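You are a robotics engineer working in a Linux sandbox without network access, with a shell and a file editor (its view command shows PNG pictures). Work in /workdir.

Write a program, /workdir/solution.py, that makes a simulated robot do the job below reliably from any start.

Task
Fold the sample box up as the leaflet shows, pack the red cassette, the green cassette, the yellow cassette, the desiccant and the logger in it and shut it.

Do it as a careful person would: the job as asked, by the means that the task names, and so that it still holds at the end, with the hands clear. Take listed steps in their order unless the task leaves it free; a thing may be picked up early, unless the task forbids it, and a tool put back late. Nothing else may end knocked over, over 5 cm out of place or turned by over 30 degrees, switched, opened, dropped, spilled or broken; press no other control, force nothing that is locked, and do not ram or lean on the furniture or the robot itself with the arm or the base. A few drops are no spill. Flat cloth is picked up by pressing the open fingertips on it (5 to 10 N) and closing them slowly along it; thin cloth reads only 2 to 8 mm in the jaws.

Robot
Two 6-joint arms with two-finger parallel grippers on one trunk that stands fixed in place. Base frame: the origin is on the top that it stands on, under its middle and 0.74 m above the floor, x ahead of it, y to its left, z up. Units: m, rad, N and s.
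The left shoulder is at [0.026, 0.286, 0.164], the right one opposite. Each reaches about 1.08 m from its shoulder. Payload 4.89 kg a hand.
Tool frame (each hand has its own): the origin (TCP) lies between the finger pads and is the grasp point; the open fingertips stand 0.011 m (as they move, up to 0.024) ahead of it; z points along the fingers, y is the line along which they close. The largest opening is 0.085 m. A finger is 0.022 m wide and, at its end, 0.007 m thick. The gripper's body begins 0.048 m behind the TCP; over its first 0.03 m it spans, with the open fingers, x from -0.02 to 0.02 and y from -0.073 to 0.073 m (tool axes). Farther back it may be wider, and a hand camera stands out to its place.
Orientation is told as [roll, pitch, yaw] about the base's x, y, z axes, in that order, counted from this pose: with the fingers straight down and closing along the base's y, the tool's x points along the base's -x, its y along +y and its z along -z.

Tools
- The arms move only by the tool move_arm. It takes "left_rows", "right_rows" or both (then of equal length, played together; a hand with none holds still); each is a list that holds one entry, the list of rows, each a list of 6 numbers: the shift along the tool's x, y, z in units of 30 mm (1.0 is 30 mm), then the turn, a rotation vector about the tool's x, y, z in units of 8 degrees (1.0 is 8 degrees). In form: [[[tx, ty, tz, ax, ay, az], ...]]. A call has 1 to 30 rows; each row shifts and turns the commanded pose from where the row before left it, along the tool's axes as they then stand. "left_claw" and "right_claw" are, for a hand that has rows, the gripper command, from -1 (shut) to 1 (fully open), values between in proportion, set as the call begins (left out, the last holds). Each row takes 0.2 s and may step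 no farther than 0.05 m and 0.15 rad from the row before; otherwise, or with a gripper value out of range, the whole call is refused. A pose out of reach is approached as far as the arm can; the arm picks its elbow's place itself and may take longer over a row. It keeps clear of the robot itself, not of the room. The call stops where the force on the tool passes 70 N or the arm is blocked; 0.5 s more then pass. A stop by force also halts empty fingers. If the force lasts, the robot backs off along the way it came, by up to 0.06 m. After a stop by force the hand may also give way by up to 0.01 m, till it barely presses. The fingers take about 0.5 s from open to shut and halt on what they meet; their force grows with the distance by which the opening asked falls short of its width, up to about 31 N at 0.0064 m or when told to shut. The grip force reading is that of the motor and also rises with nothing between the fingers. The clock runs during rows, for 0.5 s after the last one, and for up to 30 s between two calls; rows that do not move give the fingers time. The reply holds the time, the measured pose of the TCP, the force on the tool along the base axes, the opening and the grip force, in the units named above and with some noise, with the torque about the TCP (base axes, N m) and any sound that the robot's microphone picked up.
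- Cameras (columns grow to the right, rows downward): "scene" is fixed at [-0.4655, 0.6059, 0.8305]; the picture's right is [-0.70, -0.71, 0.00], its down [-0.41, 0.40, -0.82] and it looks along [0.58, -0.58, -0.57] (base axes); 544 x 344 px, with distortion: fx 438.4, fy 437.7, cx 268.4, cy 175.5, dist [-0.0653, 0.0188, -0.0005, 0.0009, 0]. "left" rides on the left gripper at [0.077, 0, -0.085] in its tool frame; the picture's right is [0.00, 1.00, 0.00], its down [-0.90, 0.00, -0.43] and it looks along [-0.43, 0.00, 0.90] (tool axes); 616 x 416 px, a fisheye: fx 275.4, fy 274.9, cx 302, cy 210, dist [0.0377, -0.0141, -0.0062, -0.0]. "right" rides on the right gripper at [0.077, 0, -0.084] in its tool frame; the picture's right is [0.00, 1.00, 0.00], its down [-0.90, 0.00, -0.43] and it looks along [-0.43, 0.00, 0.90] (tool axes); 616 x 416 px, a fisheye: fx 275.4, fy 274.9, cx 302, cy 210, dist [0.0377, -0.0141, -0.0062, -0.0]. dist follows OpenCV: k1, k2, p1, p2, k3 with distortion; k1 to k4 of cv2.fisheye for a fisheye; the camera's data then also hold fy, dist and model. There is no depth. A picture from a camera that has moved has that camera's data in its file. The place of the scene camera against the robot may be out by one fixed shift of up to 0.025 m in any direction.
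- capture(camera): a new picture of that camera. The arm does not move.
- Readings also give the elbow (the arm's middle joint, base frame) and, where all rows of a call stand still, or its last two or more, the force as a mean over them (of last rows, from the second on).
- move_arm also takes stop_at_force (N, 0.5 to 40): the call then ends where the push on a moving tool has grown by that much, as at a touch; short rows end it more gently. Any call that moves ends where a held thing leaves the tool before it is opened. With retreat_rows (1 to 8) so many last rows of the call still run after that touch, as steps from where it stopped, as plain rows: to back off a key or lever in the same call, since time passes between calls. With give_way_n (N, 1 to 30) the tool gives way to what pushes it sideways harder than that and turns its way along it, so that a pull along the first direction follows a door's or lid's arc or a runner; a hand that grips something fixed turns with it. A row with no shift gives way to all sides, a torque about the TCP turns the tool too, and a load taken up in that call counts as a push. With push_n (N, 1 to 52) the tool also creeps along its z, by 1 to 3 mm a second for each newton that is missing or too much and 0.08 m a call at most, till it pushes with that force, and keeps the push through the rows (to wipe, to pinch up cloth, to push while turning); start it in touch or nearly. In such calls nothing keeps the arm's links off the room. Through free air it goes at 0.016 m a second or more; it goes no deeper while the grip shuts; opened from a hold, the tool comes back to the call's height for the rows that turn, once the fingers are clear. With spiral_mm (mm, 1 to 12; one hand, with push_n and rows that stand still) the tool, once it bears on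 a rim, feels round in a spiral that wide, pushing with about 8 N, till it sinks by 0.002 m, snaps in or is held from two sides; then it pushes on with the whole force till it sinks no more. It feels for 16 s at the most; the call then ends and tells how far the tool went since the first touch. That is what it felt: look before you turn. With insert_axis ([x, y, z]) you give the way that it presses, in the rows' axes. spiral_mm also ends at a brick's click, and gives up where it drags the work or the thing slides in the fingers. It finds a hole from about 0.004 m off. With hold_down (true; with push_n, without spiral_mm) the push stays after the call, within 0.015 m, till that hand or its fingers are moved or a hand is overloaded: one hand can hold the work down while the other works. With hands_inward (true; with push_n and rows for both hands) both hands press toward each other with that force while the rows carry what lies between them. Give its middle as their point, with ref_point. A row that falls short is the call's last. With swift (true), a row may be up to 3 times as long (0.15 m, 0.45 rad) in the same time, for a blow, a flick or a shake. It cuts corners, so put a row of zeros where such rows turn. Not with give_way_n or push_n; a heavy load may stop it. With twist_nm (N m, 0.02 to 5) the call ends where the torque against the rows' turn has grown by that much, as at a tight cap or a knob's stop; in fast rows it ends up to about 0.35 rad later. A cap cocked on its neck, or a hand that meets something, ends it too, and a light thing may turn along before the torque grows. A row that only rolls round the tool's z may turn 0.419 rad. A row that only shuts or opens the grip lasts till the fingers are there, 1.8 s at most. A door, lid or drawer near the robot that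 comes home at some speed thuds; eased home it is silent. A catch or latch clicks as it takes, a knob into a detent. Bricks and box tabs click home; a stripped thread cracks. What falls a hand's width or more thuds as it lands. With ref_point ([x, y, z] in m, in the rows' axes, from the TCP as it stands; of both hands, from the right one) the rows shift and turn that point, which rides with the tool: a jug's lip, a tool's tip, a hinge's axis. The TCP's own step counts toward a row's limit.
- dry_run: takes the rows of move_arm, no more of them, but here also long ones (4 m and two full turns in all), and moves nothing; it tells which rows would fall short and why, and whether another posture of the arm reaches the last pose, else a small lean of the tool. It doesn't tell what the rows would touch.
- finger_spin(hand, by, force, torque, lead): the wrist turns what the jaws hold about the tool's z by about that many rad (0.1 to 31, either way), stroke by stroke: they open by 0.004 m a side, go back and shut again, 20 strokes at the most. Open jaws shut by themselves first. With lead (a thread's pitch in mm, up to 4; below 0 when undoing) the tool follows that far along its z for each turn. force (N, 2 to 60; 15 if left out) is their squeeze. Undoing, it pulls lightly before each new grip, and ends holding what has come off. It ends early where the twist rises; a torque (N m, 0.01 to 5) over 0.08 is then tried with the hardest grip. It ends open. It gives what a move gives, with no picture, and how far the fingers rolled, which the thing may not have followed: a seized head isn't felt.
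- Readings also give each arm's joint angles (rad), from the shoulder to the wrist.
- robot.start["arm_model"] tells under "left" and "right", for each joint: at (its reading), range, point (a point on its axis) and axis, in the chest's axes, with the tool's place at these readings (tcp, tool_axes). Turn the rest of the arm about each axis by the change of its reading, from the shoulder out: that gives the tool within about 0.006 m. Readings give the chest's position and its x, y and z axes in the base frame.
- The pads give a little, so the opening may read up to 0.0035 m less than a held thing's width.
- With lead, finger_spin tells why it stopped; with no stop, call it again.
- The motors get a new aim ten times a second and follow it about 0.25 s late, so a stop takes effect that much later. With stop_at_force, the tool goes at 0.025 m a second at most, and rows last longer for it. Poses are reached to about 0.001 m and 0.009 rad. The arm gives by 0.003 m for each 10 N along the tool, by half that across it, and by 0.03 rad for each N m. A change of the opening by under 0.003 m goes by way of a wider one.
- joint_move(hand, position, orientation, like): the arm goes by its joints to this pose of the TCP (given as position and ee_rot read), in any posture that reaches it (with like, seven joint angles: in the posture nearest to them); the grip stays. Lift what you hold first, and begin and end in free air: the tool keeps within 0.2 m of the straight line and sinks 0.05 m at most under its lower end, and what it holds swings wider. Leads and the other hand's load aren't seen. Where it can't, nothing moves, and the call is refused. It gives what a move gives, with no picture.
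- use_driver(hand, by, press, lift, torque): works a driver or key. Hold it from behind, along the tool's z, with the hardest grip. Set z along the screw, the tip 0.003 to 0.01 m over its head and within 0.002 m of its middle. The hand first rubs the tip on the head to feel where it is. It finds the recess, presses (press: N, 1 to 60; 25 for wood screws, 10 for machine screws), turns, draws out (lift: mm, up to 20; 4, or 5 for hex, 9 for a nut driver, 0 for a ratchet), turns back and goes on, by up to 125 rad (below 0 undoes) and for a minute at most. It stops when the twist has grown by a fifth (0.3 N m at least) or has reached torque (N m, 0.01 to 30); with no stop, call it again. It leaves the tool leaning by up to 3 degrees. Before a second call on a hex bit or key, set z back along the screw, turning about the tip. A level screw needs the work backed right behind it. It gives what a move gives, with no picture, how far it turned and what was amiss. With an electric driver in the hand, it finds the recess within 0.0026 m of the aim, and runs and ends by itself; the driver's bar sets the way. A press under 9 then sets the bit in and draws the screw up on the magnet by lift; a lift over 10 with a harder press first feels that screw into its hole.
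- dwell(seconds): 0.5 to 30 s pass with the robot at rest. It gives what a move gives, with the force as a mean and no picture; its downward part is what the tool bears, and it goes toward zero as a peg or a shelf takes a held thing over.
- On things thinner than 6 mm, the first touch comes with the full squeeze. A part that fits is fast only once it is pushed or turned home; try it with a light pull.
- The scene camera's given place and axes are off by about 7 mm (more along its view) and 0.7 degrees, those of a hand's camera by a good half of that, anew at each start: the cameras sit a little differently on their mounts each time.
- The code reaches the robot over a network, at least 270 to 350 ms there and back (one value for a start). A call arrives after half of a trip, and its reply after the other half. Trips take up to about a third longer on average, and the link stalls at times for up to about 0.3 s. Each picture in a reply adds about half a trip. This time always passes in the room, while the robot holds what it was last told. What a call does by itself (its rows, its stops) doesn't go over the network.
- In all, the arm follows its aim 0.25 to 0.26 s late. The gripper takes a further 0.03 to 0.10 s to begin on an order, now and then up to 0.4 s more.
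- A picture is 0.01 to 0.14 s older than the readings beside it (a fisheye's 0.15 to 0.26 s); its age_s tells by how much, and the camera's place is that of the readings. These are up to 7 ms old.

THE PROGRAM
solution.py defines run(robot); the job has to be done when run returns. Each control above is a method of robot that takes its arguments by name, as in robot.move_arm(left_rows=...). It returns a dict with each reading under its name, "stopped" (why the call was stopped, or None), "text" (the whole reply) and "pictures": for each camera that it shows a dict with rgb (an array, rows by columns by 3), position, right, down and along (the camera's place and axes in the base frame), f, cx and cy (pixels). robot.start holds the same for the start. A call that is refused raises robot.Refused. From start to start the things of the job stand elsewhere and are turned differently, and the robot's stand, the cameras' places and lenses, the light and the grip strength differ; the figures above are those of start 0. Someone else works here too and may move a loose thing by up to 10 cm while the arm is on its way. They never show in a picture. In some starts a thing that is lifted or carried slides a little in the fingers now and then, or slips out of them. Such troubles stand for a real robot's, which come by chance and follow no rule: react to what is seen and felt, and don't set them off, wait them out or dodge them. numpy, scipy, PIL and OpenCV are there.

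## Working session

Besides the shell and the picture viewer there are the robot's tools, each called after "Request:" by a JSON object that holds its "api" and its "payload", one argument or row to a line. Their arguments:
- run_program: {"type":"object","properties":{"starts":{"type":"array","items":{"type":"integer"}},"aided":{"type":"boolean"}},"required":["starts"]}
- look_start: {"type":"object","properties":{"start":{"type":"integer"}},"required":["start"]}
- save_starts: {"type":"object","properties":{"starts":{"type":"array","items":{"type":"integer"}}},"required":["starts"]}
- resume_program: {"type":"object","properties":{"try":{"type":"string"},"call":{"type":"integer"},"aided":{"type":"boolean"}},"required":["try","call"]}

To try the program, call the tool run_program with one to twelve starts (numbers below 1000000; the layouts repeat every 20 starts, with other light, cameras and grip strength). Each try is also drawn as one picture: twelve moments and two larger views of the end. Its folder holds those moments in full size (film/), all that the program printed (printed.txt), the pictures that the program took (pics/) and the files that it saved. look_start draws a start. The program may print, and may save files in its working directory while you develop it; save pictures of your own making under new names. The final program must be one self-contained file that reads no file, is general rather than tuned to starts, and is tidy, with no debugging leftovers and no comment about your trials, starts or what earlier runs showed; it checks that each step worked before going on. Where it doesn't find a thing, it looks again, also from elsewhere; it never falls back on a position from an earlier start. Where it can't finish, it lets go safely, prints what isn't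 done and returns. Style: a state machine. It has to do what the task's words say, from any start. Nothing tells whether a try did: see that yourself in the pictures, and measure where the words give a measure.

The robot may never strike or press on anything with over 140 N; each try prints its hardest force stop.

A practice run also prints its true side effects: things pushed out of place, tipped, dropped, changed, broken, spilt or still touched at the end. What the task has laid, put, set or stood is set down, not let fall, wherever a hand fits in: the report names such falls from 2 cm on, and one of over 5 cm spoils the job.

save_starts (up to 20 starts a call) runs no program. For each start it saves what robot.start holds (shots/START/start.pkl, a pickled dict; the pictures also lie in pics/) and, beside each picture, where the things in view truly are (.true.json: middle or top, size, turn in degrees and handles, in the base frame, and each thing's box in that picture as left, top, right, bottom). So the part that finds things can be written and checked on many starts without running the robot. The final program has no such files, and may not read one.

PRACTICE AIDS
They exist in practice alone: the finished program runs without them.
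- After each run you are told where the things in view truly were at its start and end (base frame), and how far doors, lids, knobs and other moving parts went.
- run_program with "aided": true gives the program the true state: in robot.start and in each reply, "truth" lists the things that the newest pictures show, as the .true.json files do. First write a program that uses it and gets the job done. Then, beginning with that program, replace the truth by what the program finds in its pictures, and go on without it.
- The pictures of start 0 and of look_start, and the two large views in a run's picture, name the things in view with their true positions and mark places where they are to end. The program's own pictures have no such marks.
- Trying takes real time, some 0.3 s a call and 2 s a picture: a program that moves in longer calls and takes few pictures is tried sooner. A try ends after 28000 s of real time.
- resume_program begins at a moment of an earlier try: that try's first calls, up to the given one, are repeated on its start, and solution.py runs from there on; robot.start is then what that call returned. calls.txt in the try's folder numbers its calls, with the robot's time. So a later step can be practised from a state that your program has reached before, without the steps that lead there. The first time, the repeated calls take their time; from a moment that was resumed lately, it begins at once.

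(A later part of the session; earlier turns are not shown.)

View /workdir/v/a.png

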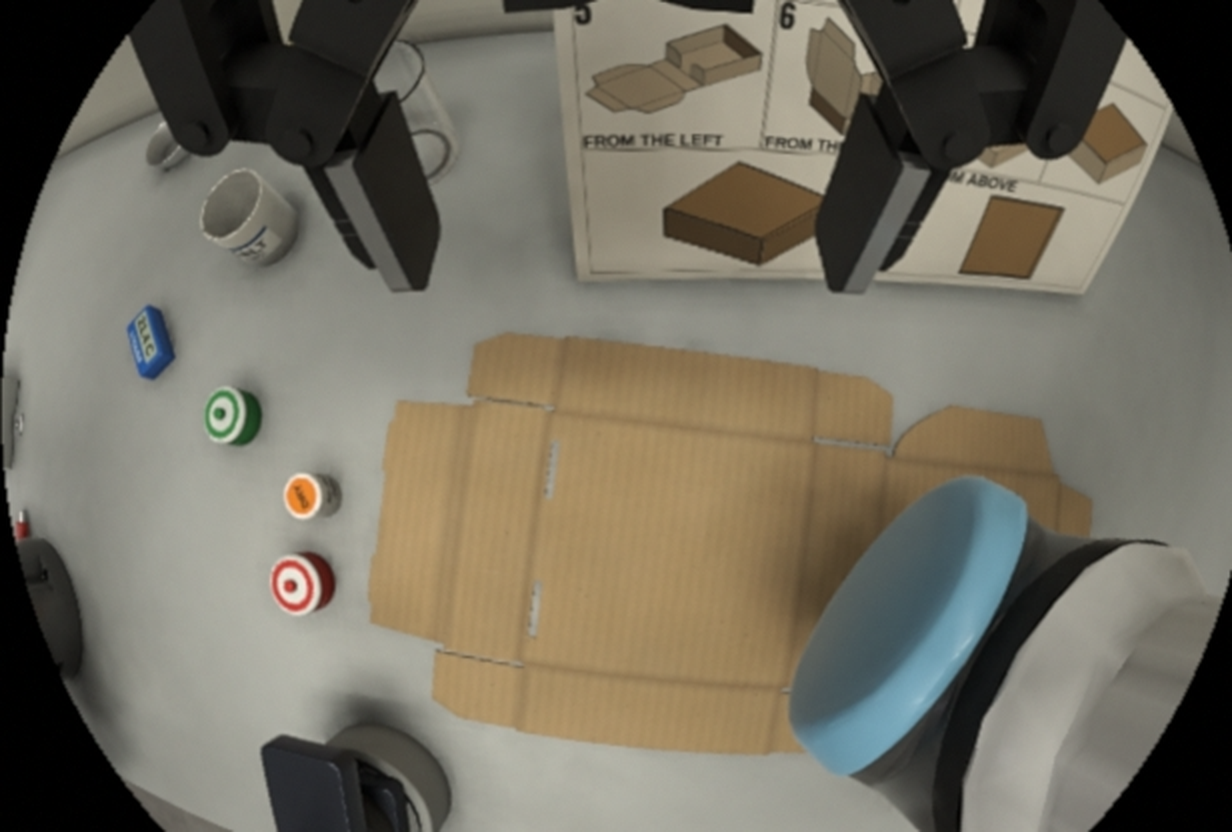

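View /workdir/v/b.png

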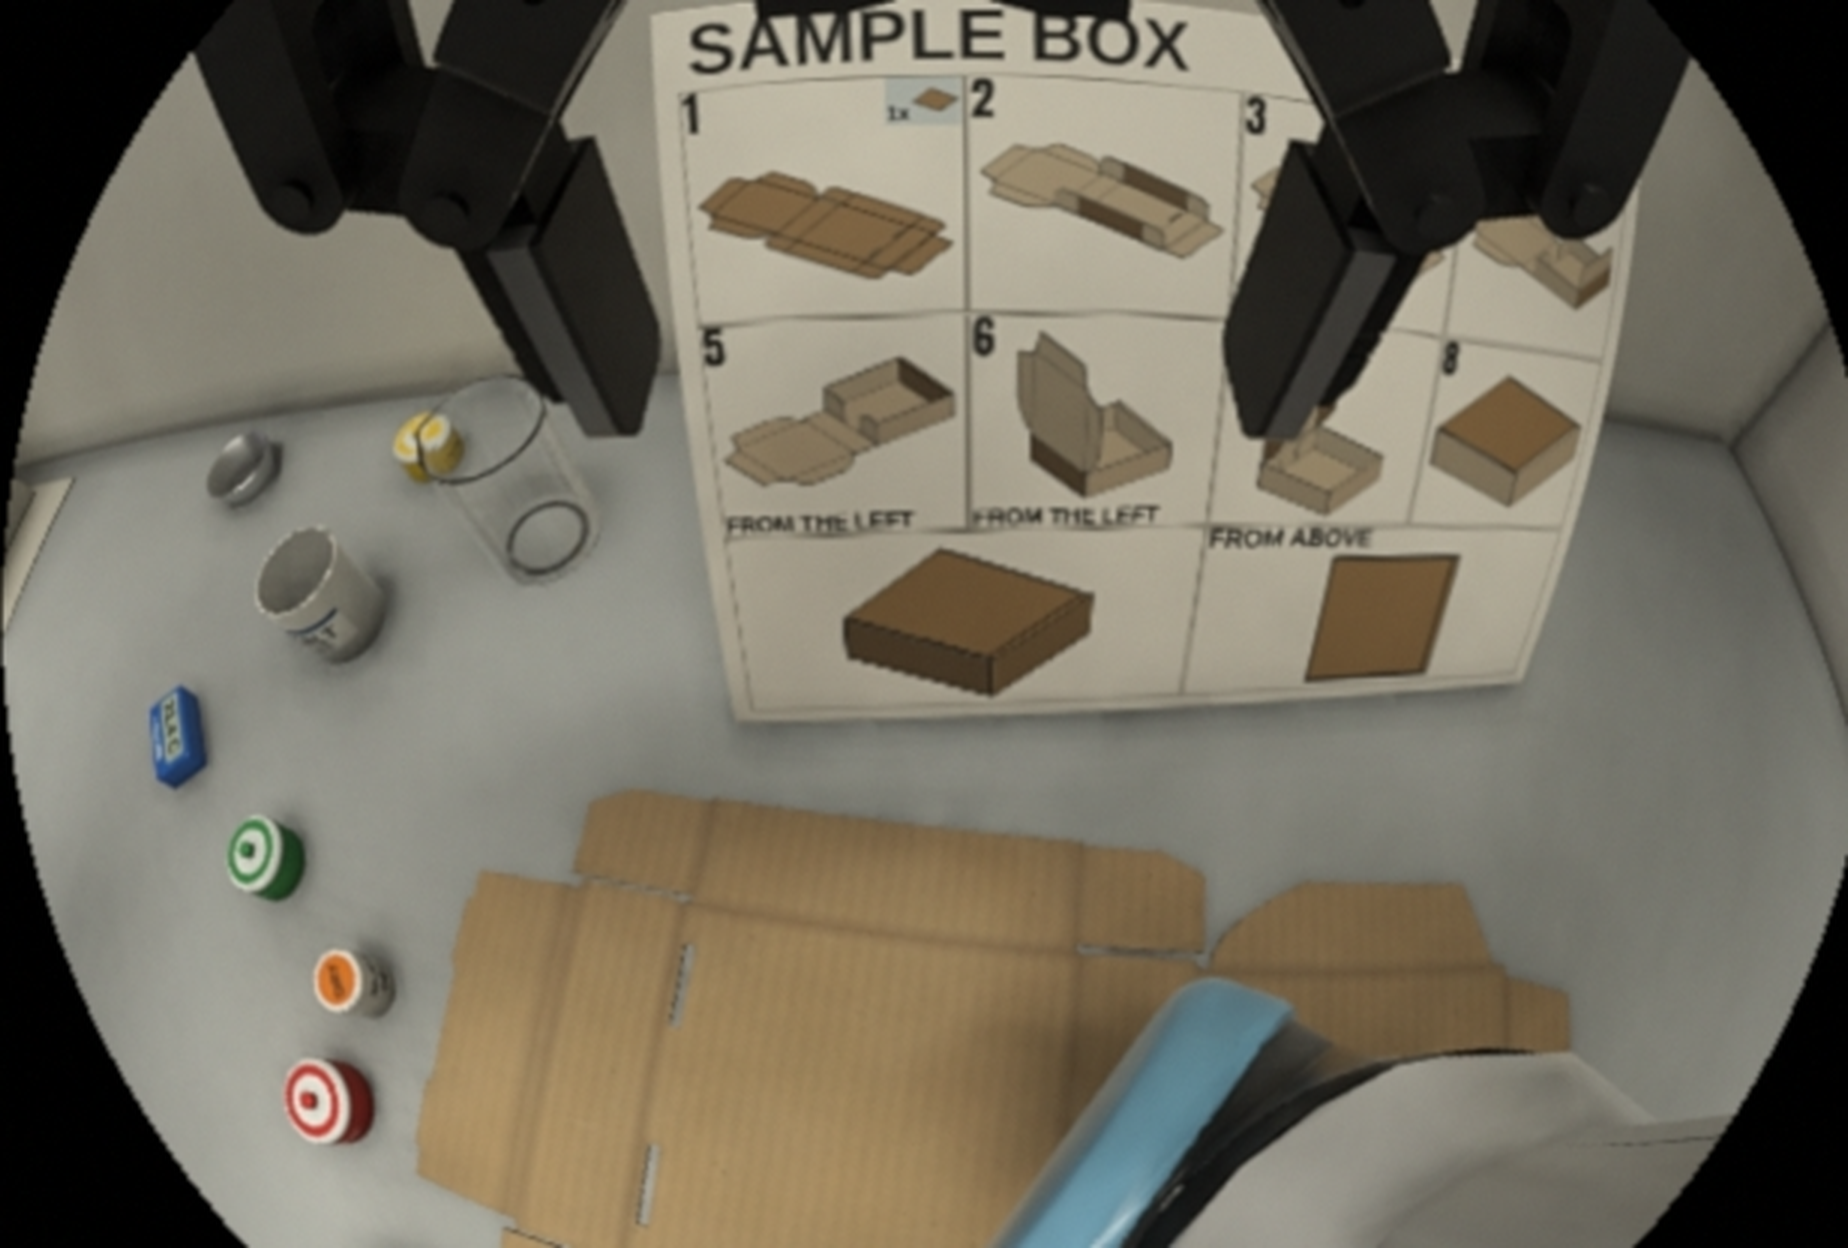

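```bash
mkdir -p /workdir/dev; cd /workdir; cat > dev/lib.py <<'E'
import numpy as np, os, sys, pickle, json
from scipy.spatial.transform import Rotation as Rot
from PIL import Image
import cv2
np.set_printoptions(precision=4,suppress=True,linewidth=160)
R0=np.diag([-1.,1.,-1.])
def rpy(r,p,y): return Rot.from_euler('xyz',[r,p,y]).as_matrix()@R0
def rotv(v): return Rot.from_rotvec(np.array(v,float)).as_matrix()
def unit(v):
    v=np.array(v,float); return v/np.linalg.norm(v)
def frame(z,y):
    z=unit(z); y=np.array(y,float); y=unit(y-z*(y@z)); return np.column_stack([np.cross(y,z),y,z])
class B:
    def __init__(s,robot):
        s.r=robot; s.last=robot.start; s.sync(); s.n=0
    def sync(s,hands=('left','right')):
        if not hasattr(s,'cmd'): s.cmd={}
        for h in hands: s.cmd[h]=s.pose(h)
    def pose(s,h): return (np.array(s.last[h+'_position']),rpy(*s.last[h+'_ee_rot']))
    def rows(s,h,p,R,step=0.04,ang=0.13):
        p0,Ra=s.cmd[h]
        rv=Rot.from_matrix(Ra.T@R).as_rotvec()
        n=int(max(1,np.ceil(np.linalg.norm(p-p0)/step),np.ceil(np.linalg.norm(rv)/ang)))
        out=[];Rc=Ra
        for i in range(n):
            out.append([float(v) for v in list(Rc.T@(p-p0)/n/0.03)+list(rv/n/np.radians(8))])
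            Rc=Rc@rotv(rv/n)
        return out
    def show(s,h,tag=''):
        r=s.last
        extra=[l for l in r['text'].split('\n') if not l.startswith(('t:','left_','right_','chest','left joints allow','right joints allow'))]
        print(tag,h,'t',r['t'],r[h+'_position'],r[h+'_ee_rot'],'F',r[h+'_force'],'op',r[h+'_opening'],'q',r[h+'_joint angles'],r['stopped'],extra)
    def go(s,h,p,R,step=0.04,**k):
        rows=s.rows(h,np.array(p,float),R,step)
        for i in range(0,len(rows),30):
            r=s.r.move_arm(**{h+'_rows':[rows[i:i+30]]},**k)
        s.last=r
        s.cmd[h]=(np.array(p,float),R)
        if r['stopped'] or 'out of reach' in r['text']: s.sync([h])
        s.show(h)
        return r
    def cap(s,cam,name=None):
        r=s.r.capture(camera=cam)
        s.n+=1
        pickle.dump({k:v for k,v in r.items()},open(f'cap_{name or s.n}.pkl','wb'))
        return r
def project(pic,P):
    P=np.atleast_2d(P)-np.array(pic['position'])
    x=P@np.array(pic['right']);y=P@np.array(pic['down']);z=P@np.array(pic['along'])
    d=pic['dist']
    if pic['model']=='fisheye':
        r=np.hypot(x,y)+1e-12; th=np.arctan2(r,z); t2=th*th
        k=th*(1+t2*(d[0]+t2*(d[1]+t2*(d[2]+t2*d[3]))))/r
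        u,v=x*k,y*k
    else:
        a,b=x/z,y/z; r2=a*a+b*b; k=1+r2*(d[0]+r2*(d[1]+r2*d[4]))
        u=a*k+2*d[2]*a*b+d[3]*(r2+2*a*a); v=b*k+d[2]*(r2+2*b*b)+2*d[3]*a*b
    return np.column_stack([u*pic['f']+pic['cx'],v*pic['fy']+pic['cy']])
def ortho(pic,o,ex,ey,W,H,res):
    """picture of the plane through o; columns along ex, rows along ey, centred on o"""
    u,v=np.meshgrid((np.arange(W)-W/2)*res,(np.arange(H)-H/2)*res)
    P=np.array(o)+u.reshape(-1,1)*np.array(ex)+v.reshape(-1,1)*np.array(ey)
    m=project(pic,P).reshape(H,W,2).astype(np.float32)
    return cv2.remap(np.ascontiguousarray(pic['rgb']),m[...,0],m[...,1],cv2.INTER_CUBIC)
E
cat > solution.py <<'E'
import sys; sys.path.insert(0,'/workdir/dev')
from lib import *
def run(robot):
    b=B(robot)
    b.go('left',[0.45,0.4,0.35],rpy(0,0,0))
    b.go('right',[0.40,-0.1,0.35],rpy(0,0,0))
    b.go('right',[0.48,-0.14,0.29],rpy(0,-0.3,0)); b.cap('right')
    b.go('right',[0.48,-0.26,0.29],rpy(0,-0.3,0)); b.cap('right')
    b.go('right',[0.49,-0.38,0.29],rpy(0,-0.3,0)); b.cap('right')
    b.go('right',[0.44,-0.38,0.21],rpy(0,-0.3,0)); b.cap('right')
    b.go('right',[0.44,-0.28,0.21],rpy(0,-0.3,0)); b.cap('right')
    b.go('right',[0.44,-0.16,0.21],rpy(0,-0.3,0)); b.cap('right')
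    b.go('right',[0.40,-0.2,0.3],rpy(0,0,0))
    b.go('right',[0.45,-0.7,0.35],rpy(0,0,-0.3))
    b.go('left',[0.3,0.1,0.3],rpy(0,0.3,0))
    b.go('left',[0.2,-0.1,0.25],rpy(0,0.4,0)); b.cap('left')
    b.go('left',[0.2,0.0,0.12],rpy(0,0.4,0)); b.cap('left')
    b.go('left',[0.2,-0.1,0.12],rpy(0,0.4,0)); b.cap('left')
    b.go('left',[0.2,-0.2,0.12],rpy(0,0.4,0)); b.cap('left')
    r=b.cap('scene')
    for k in range(1,12):
        for t in pickle.load(open(f'cap_{k}.pkl','rb'))['truth']:
            if 'box' in t['name']: b.__dict__.setdefault('T',{})[t['name']]=t
    for t in b.T.values(): print(t)
E
```

```text
(no output)
```

Request:
{"api": "run_program", "payload": {
  "starts": [2],
  "aided": true
}}

```text
start 2: the program ran to its end; ended at 31 s after 26 calls; force stops 0; side effects: none; picture: runs/003_start2/film.png
truly, at the start (base frame, m): sample box middle [0.162, -0.084, 0.002], turned -180.0 degrees; red cassette middle [0.579, 0.252, 0.016], turned 159.0 degrees; sample box inside top [0.162, -0.086, 0.003], turned -180.0 degrees; green cassette middle [0.603, 0.17, 0.016], turned -23.0 degrees; yellow cassette middle [0.258, 0.168, 0.016], turned -113.0 degrees; desiccant middle [0.336, -0.142, 0.015], turned -75.0 degrees; logger middle [0.449, 0.303, 0.01], turned 104.0 degrees; leaflet middle [0.513, -0.252, 0.133], turned -87.0 degrees; salt pot middle [0.459, 0.215, 0.03], turned -79.0 degrees; spare beaker middle [0.518, 0.095, 0.048], turned -93.0 degrees; weighing dish middle [0.579, 0.375, 0.012], turned -95.0 degrees; sample box left side middle [0.269, -0.083, 0.002], turned to 0.0 degrees (shut 90.0, open 0.0); sample box left front ear middle [0.268, 0.029, 0.002], turned to -0.0 degrees (shut 90.0, open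 0.0); sample box left back ear middle [0.27, -0.195, 0.002], turned to 0.0 degrees (shut 90.0, open 0.0); sample box left lid wing middle [0.26, -0.305, 0.002], turned to 0.0 degrees (shut 90.0, open 0.0); sample box front wall middle [0.162, 0.028, 0.002], turned to -0.0 degrees (shut 90.0, open 0.0)
truly, at the end (base frame, m): sample box middle [0.162, -0.084, 0.002], turned -180.0 degrees; sample box inside top [0.162, -0.086, 0.003], turned -180.0 degrees; yellow cassette middle [0.258, 0.168, 0.016], turned -113.0 degrees; desiccant middle [0.336, -0.142, 0.015], turned -75.0 degrees; logger middle [0.449, 0.303, 0.01], turned 104.0 degrees; sample box back wall middle [0.163, -0.196, 0.002], turned to -0.0 degrees (shut 90.0, open 0.0); sample box left back ear middle [0.27, -0.195, 0.002], turned to 0.0 degrees (shut 90.0, open 0.0); sample box lid middle [0.164, -0.302, 0.002], turned to 0.0 degrees (shut 90.0, open 0.0); sample box left side middle [0.269, -0.083, 0.002], turned to 0.0 degrees (shut 90.0, open 0.0); sample box left lid wing middle [0.26, -0.305, 0.002], turned to 0.0 degrees (shut 90.0, open 0.0); sample box right back ear middle [0.057, -0.196, 0.002], turned to 0.0 degrees (shut 90.0, open 0.0); sample box right side middle [0.056, -0.085, 0.002], turned to 0.0 degrees (shut 90.0, open 0.0); sample box right lid wing middle [0.067, -0.306, 0.002], turned to 0.0 degrees (shut 90.0, open 0.0); sample box front wall middle [0.162, 0.028, 0.002], turned to -0.0 degrees (shut 90.0, open 0.0); sample box lid flap middle [0.164, -0.404, 0.002], turned to 0.0 degrees (shut 90.0, open 0.0); sample box left front ear middle [0.268, 0.029, 0.002], turned to -0.0 degrees (shut 90.0, open 0.0)
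truly, parts that move: sample box left side turns from 90 (shut) to 0 (open) degrees: 0 at the start, 0 to 0 on the way, 0 at the end; sample box left front ear turns from 90 (shut) to 0 (open) degrees: -0 at the start, -0 to -0 on the way, -0 at the end; sample box left back ear turns from 90 (shut) to 0 (open) degrees: 0 at the start, 0 to 0 on the way, 0 at the end; sample box left lid wing turns from 90 (shut) to 0 (open) degrees: 0 at the start, 0 to 0 on the way, 0 at the end; sample box front wall turns from 90 (shut) to 0 (open) degrees: -0 at the start, -0 to -0 on the way, -0 at the end; sample box back wall turns from 90 (shut) to 0 (open) degrees: -0 at the start, -0 to -0 on the way, -0 at the end; sample box lid turns from 90 (shut) to 0 (open) degrees: 0 at the start, 0 to 0 on the way, 0 at the end; sample box lid flap turns from 90 (shut) to 0 (open) degrees: 0 at the start, 0 to 0 on the way, 0 at the end
ow': 0.0, 'shut_open': [90.0, 0.0]}
{'name': 'sample box left front ear', 'centre': [0.268, 0.029, 0.002], 'handles': [[0.258, 0.052, 0.002]], 'moves': 'turns', 'axis': [1.0, 0.01, 0.0], 'pivot': [0.269, 0.0, 0.002], 'now': -0.0, 'shut_open': [90.0, 0.0]}
{'name': 'sample box left lid wing', 'centre': [0.26, -0.305, 0.002], 'handles': [[0.275, -0.316, 0.002]], 'moves': 'turns', 'axis': [0.01, -1.0, 0.0], 'pivot': [0.241, -0.302, 0.002], 'now': 0.0, 'shut_open': [90.0, 0.0]}
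{'name': 'sample box back wall', 'centre': [0.163, -0.196, 0.002], 'moves': 'turns', 'axis': [-1.0, -0.01, 0.0], 'pivot': [0.163, -0.171, 0.002], 'now': -0.0, 'shut_open': [90.0, 0.0]}
{'name': 'sample box lid', 'centre': [0.164, -0.302, 0.002], 'moves': 'turns', 'axis': [-1.0, -0.01, 0.0], 'pivot': [0.163, -0.221, 0.002], 'now': 0.0, 'shut_open': [90.0, 0.0]}
{'name': 'sample box lid flap', 'centre': [0.164, -0.404, 0.002], 'handles': [[0.164, -0.418, 0.002]], 'moves': 'turns', 'axis': [-1.0, -0.01, 0.0], 'pivot': [0.164, -0.384, 0.002], 'now': 0.0, 'shut_open': [90.0, 0.0]}
{'name': 'sample box front wall', 'centre': [0.162, 0.028, 0.002], 'moves': 'turns', 'axis': [1.0, 0.01, 0.0], 'pivot': [0.162, 0.003, 0.002], 'now': -0.0, 'shut_open': [90.0, 0.0]}
{'name': 'sample box right side', 'centre': [0.056, -0.085, 0.002], 'moves': 'turns', 'axis': [-0.01, 1.0, 0.0], 'pivot': [0.081, -0.085, 0.002], 'now': 0.0, 'shut_open': [90.0, 0.0]}
{'name': 'sample box wall top', 'centre': [0.161, 0.056, 0.002], 'moves': 'turns', 'axis': [1.0, 0.01, 0.0], 'pivot': [0.161, 0.053, 0.002], 'now': -0.0, 'shut_open': [90.0, 0.0]}
{'name': 'sample box right back ear', 'centre': [0.057, -0.196, 0.002], 'handles': [[0.061, -0.217, 0.002]], 'moves': 'turns', 'axis': [-1.0, -0.01, 0.0], 'pivot': [0.056, -0.168, 0.002], 'now': 0.0, 'shut_open': [90.0, 0.0]}
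{'name': 'sample box inner wall', 'centre': [0.161, 0.084, 0.002], 'handles': [[0.161, 0.101, 0.002]], 'moves': 'turns', 'axis': [1.0, 0.01, 0.0], 'pivot': [0.161, 0.059, 0.002], 'now': 0.0, 'shut_open': [90.0, 0.0]}
{'name': 'sample box right front ear', 'centre': [0.055, 0.028, 0.002], 'handles': [[0.059, 0.051, 0.002]], 'moves': 'turns', 'axis': [1.0, 0.01, 0.0], 'pivot': [0.055, -0.001, 0.002], 'now': -0.0, 'shut_open': [90.0, 0.0]}
{'name': 'sample box right lid wing', 'centre': [0.067, -0.306, 0.002], 'handles': [[0.053, -0.318, 0.002]], 'moves': 'turns', 'axis': [-0.01, 1.0, 0.0], 'pivot': [0.087, -0.303, 0.002], 'now': 0.0, 'shut_open': [90.0, 0.0]}
```

```bash
cd /workdir; cut -c1-330 runs/003_start2/printed.txt | head -24; python3 - <<'E'
import sys; sys.path.insert(0,'dev')
from lib import *
D='runs/003_start2/'
def L(k,c): return pickle.load(open(D+f'cap_{k}.pkl','rb'))['pictures'][c]
im=Image.new('RGB',(616*3,416*2))
for i in range(6):
    im.paste(Image.fromarray(L(i+1,'right')['rgb']).rotate(180),((i%3)*616,(i//3)*416))
im.save('v/a.png')
ims=[ortho(L(k,'left'),[0.162,-0.13,0.003],[0,-1,0],[-1,0,0],1600,800,0.0004) for k in (7,8,9,10)]
for i,a in enumerate(ims): Image.fromarray(a).save(f'v/o{i}.png')
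E
```

```text
 left t 1.5 [0.4489, 0.3995, 0.3505] [-0.003, -0.002, 0.0] F [0.3, -0.5, 0.1] op 0.085 q [-0.302, -0.302, 0.0, 1.815, 1.513, 1.567, -0.302] None ['head pan, tilt: [0.059, 1.103]']
 right t 2.9 [0.4007, -0.0999, 0.3487] [0.002, -0.003, 0.0] F [0.2, 0.0, 0.1] op 0.0852 q [0.464, -0.106, 0.0, 1.669, 1.566, 1.571, 0.464] None ['head pan, tilt: [0.059, 1.103]']
 right t 4.3 [0.4805, -0.1385, 0.2925] [0.002, -0.293, -0.002] F [-0.2, 0.1, 0.4] op 0.0852 q [0.374, -0.115, 0.0, 1.916, 2.075, 1.676, 0.36] None ['head pan, tilt: [0.059, 1.103]']
 right t 6.1 [0.4786, -0.2595, 0.291] [0.005, -0.3, 0.0] F [0.2, -0.3, -0.1] op 0.0852 q [0.072, -0.291, 0.0, 2.065, 2.072, 1.587, 0.068] None ['head pan, tilt: [0.059, 1.103]']
 right t 8.1 [0.4877, -0.3795, 0.2907] [0.003, -0.3, 0.0] F [-0.1, 0.6, -0.7] op 0.0852 q [-0.272, -0.36, 0.0, 2.107, 2.035, 1.487, -0.262] None ['head pan, tilt: [0.059, 1.103]']
 right t 9.9 [0.4397, -0.3816, 0.2088] [0.002, -0.302, 0.0] F [-0.1, 0.4, 0.7] op 0.0852 q [-0.325, -0.449, 0.0, 2.372, 2.211, 1.475, -0.311] None ['head pan, tilt: [0.059, 1.103]']
 right t 11.8 [0.4413, -0.2818, 0.208] [-0.003, -0.3, 0.0] F [-0.1, 0.8, -0.6] op 0.0852 q [0.016, -0.346, 0.0, 2.32, 2.274, 1.58, 0.016] None ['head pan, tilt: [0.059, 1.103]']
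 right t 13.8 [0.439, -0.1595, 0.21] [-0.003, -0.3, -0.002] F [0.0, -0.7, 0.9] op 0.0852 q [0.367, -0.162, 0.0, 2.182, 2.299, 1.681, 0.353] None ['head pan, tilt: [0.059, 1.103]']
 right t 15.8 [0.3984, -0.1994, 0.3001] [0.002, -0.004, 0.003] F [-0.1, -1.0, 0.5] op 0.0852 q [0.237, -0.264, 0.0, 1.918, 1.658, 1.569, 0.236] None ['head pan, tilt: [0.059, 1.103]']
 right t 19.1 [0.4494, -0.7003, 0.3478] [0.002, -0.002, -0.299] F [-0.1, 0.4, 0.2] op 0.0852 q [-0.908, -0.075, 0.0, 1.641, 1.566, 1.569, -0.609] None ['head pan, tilt: [0.059, 1.103]']
 left t 21.9 [0.3003, 0.0996, 0.2991] [0.002, 0.296, -0.004] F [0.0, 0.5, 0.3] op 0.085 q [0.497, -0.143, 0.0, 1.785, 1.379, 1.435, 0.475] None ['head pan, tilt: [0.059, 1.103]']
 left t 23.9 [0.2012, -0.0999, 0.2513] [0.0, 0.396, 0.0] F [-0.3, -0.5, 0.5] op 0.085 q [0.909, 0.176, 0.0, 1.609, 1.532, 1.262, 0.871] None ['head pan, tilt: [0.059, 1.103]']
 left t 26.1 [0.2013, 0.0018, 0.1203] [-0.005, 0.403, -0.002] F [0.6, 0.2, -0.7] op 0.085 q [0.771, 0.087, 0.0, 2.066, 1.861, 1.29, 0.73] None ['head pan, tilt: [0.059, 1.103]']
 left t 27.9 [0.1997, -0.1002, 0.1206] [0.002, 0.4, -0.002] F [0.5, -0.1, 0.5] op 0.085 q [0.911, 0.291, 0.0, 1.82, 1.859, 1.258, 0.869] None ['head pan, tilt: [0.059, 1.103]']
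 left t 29.8 [0.2002, -0.1863, 0.1203] [0.0, 0.4, -0.002] F [0.1, 0.8, -1.0] op 0.085 q [0.995, 0.463, 0.0, 1.581, 1.817, 1.239, 0.955] None ['left hand out of reach, approached as far as the arm can: row 3 (row 3: the arm would meet the other arm; short by 0.013 m and 0.0 rad)', 'head pan, tilt: [0.059, 1.103]']
{'name': 'sample box', 'centre': [0.162, -0.084, 0.002], 'size': [0.163, 0.173, 0.003], 'yaw': -180.0, 'tilt': 0, 'foot_top_z': [0.0, 0.003]}
{'name': 'sample box inside', 'top': [0.162, -0.086, 0.003], 'size': [0.136, 0.136], 'yaw': -180.0}
{'name': 'sample box left back ear', 'centre': [0.27, -0.195, 0.002], 'handles': [[0.26, -0.216, 0.002]], 'moves': 'turns', 'axis': [-1.0, -0.01, 0.0], 'pivot': [0.27, -0.166, 0.002], 'now': 0.0, 'shut_open': [90.0, 0.0]}
{'name': 'sample box left side', 'centre': [0.269, -0.083, 0.002], 'moves': 'turns', 'axis': [0.01, -1.0, 0.0], 'pivot': [0.244, -0.083, 0.002], 'now': 0.0, 'shut_open': [90.0, 0.0]}
{'name': 'sample box left front ear', 'centre': [0.268, 0.029, 0.002], 'handles': [[0.258, 0.052, 0.002]], 'moves': 'turns', 'axis': [1.0, 0.01, 0.0], 'pivot': [0.269, 0.0, 0.002], 'now': -0.0, 'shut_open': [90.0, 0.0]}
{'name': 'sample box left lid wing', 'centre': [0.26, -0.305, 0.002], 'handles': [[0.275, -0.316, 0.002]], 'moves': 'turns', 'axis': [0.01, -1.0, 0.0], 'pivot': [0.241, -0.302, 0.002], 'now': 0.0, 'shut_open': [90.0, 0.0]}
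{'name': 'sample box back wall', 'centre': [0.163, -0.196, 0.002], 'moves': 'turns', 'axis': [-1.0, -0.01, 0.0], 'pivot': [0.163, -0.171, 0.002], 'now': -0.0, 'shut_open': [90.0, 0.0]}
{'name': 'sample box lid', 'centre': [0.164, -0.302, 0.002], 'moves': 'turns', 'axis': [-1.0, -0.01, 0.0], 'pivot': [0.163, -0.221, 0.002], 'now': 0.0, 'shut_open': [90.0, 0.0]}
{'name': 'sample box lid flap', 'centre': [0.164, -0.404, 0.002], 'handles': [[0.164, -0.418, 0.002]], 'moves': 'turns', 'axis': [-1.0, -0.01, 0.0], 'pivot': [0.164, -0.384, 0.002], 'now': 0.0, 'shut_open': [90.0, 0.0]}
```

View /workdir/v/a.png

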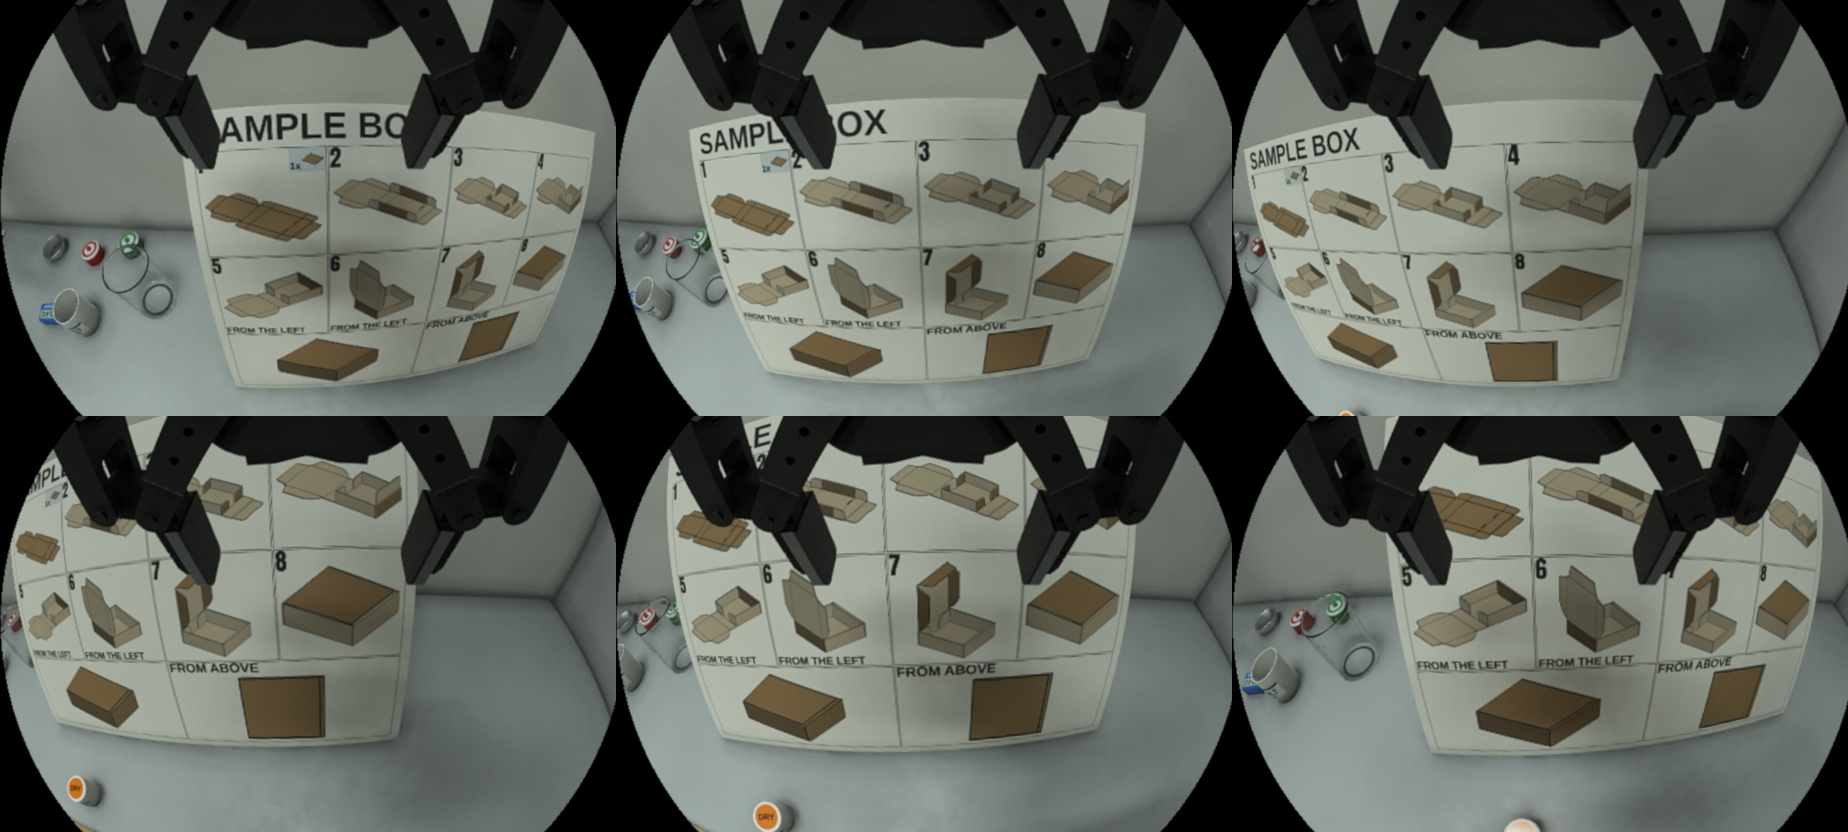

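View /workdir/v/o0.png

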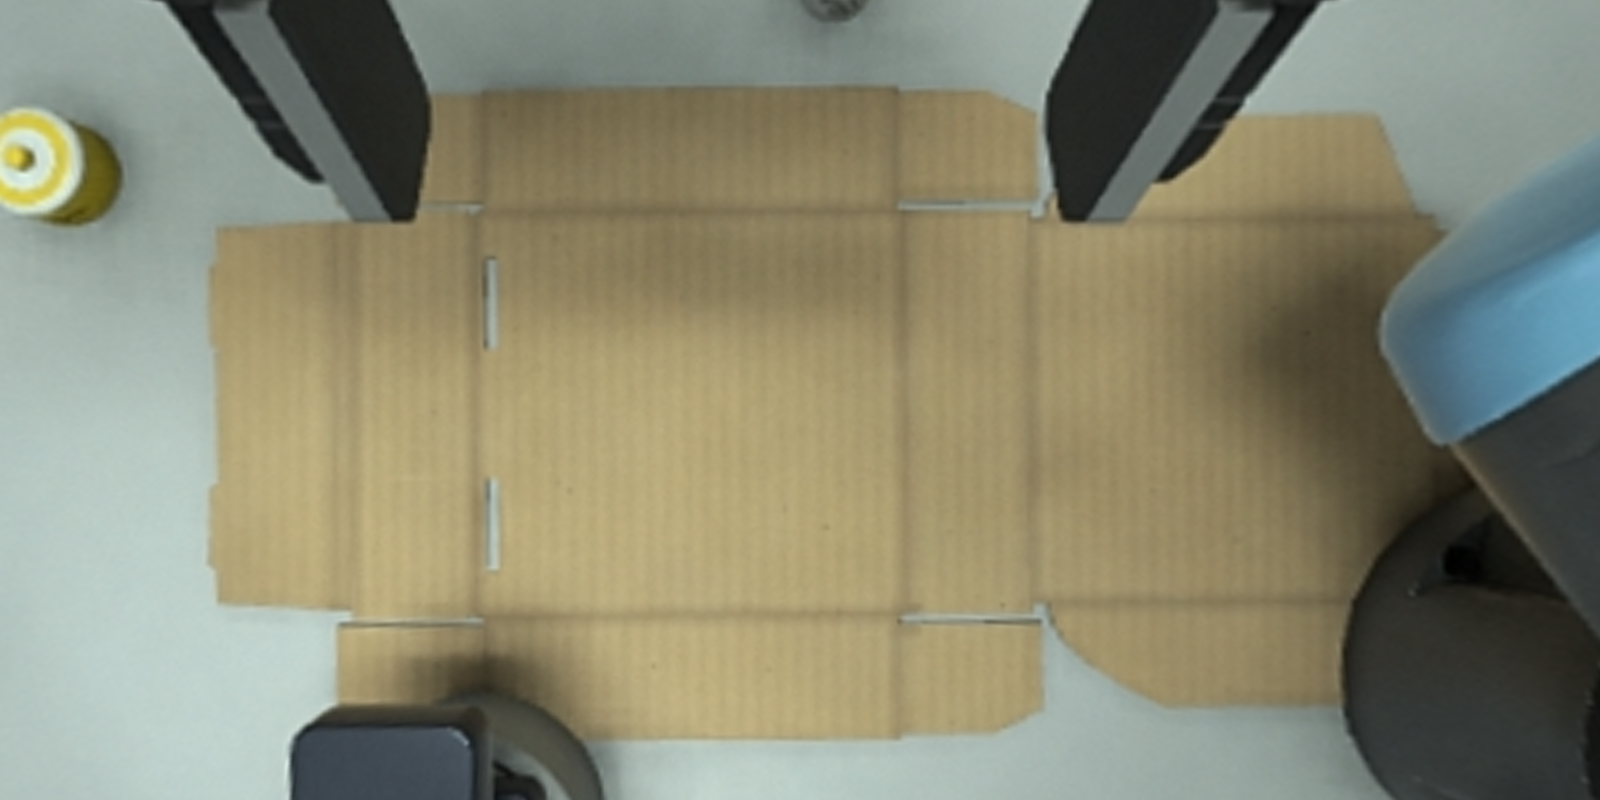

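```bash
cd /workdir; python3 - <<'E'
import sys; sys.path.insert(0,'dev')
from lib import *
D='runs/003_start2/'
def L(k,c): return pickle.load(open(D+f'cap_{k}.pkl','rb'))['pictures'][c]
im=Image.new('RGB',(1800,1300))
a=Image.fromarray(L(5,'right')['rgb']).rotate(180)
im.paste(a.crop((270,130,410,245)).resize((840,690),Image.LANCZOS),(0,0))
a=Image.fromarray(L(3,'right')['rgb']).rotate(180)
im.paste(a.crop((150,150,410,250)).resize((1560,600),Image.LANCZOS),(0,700))
a=Image.fromarray(L(4,'right')['rgb']).rotate(180)
im.paste(a.crop((220,135,410,330)).resize((680,690),Image.LANCZOS),(850,0))
im.save('v/a.png')
E
```

```text
(no output)
```

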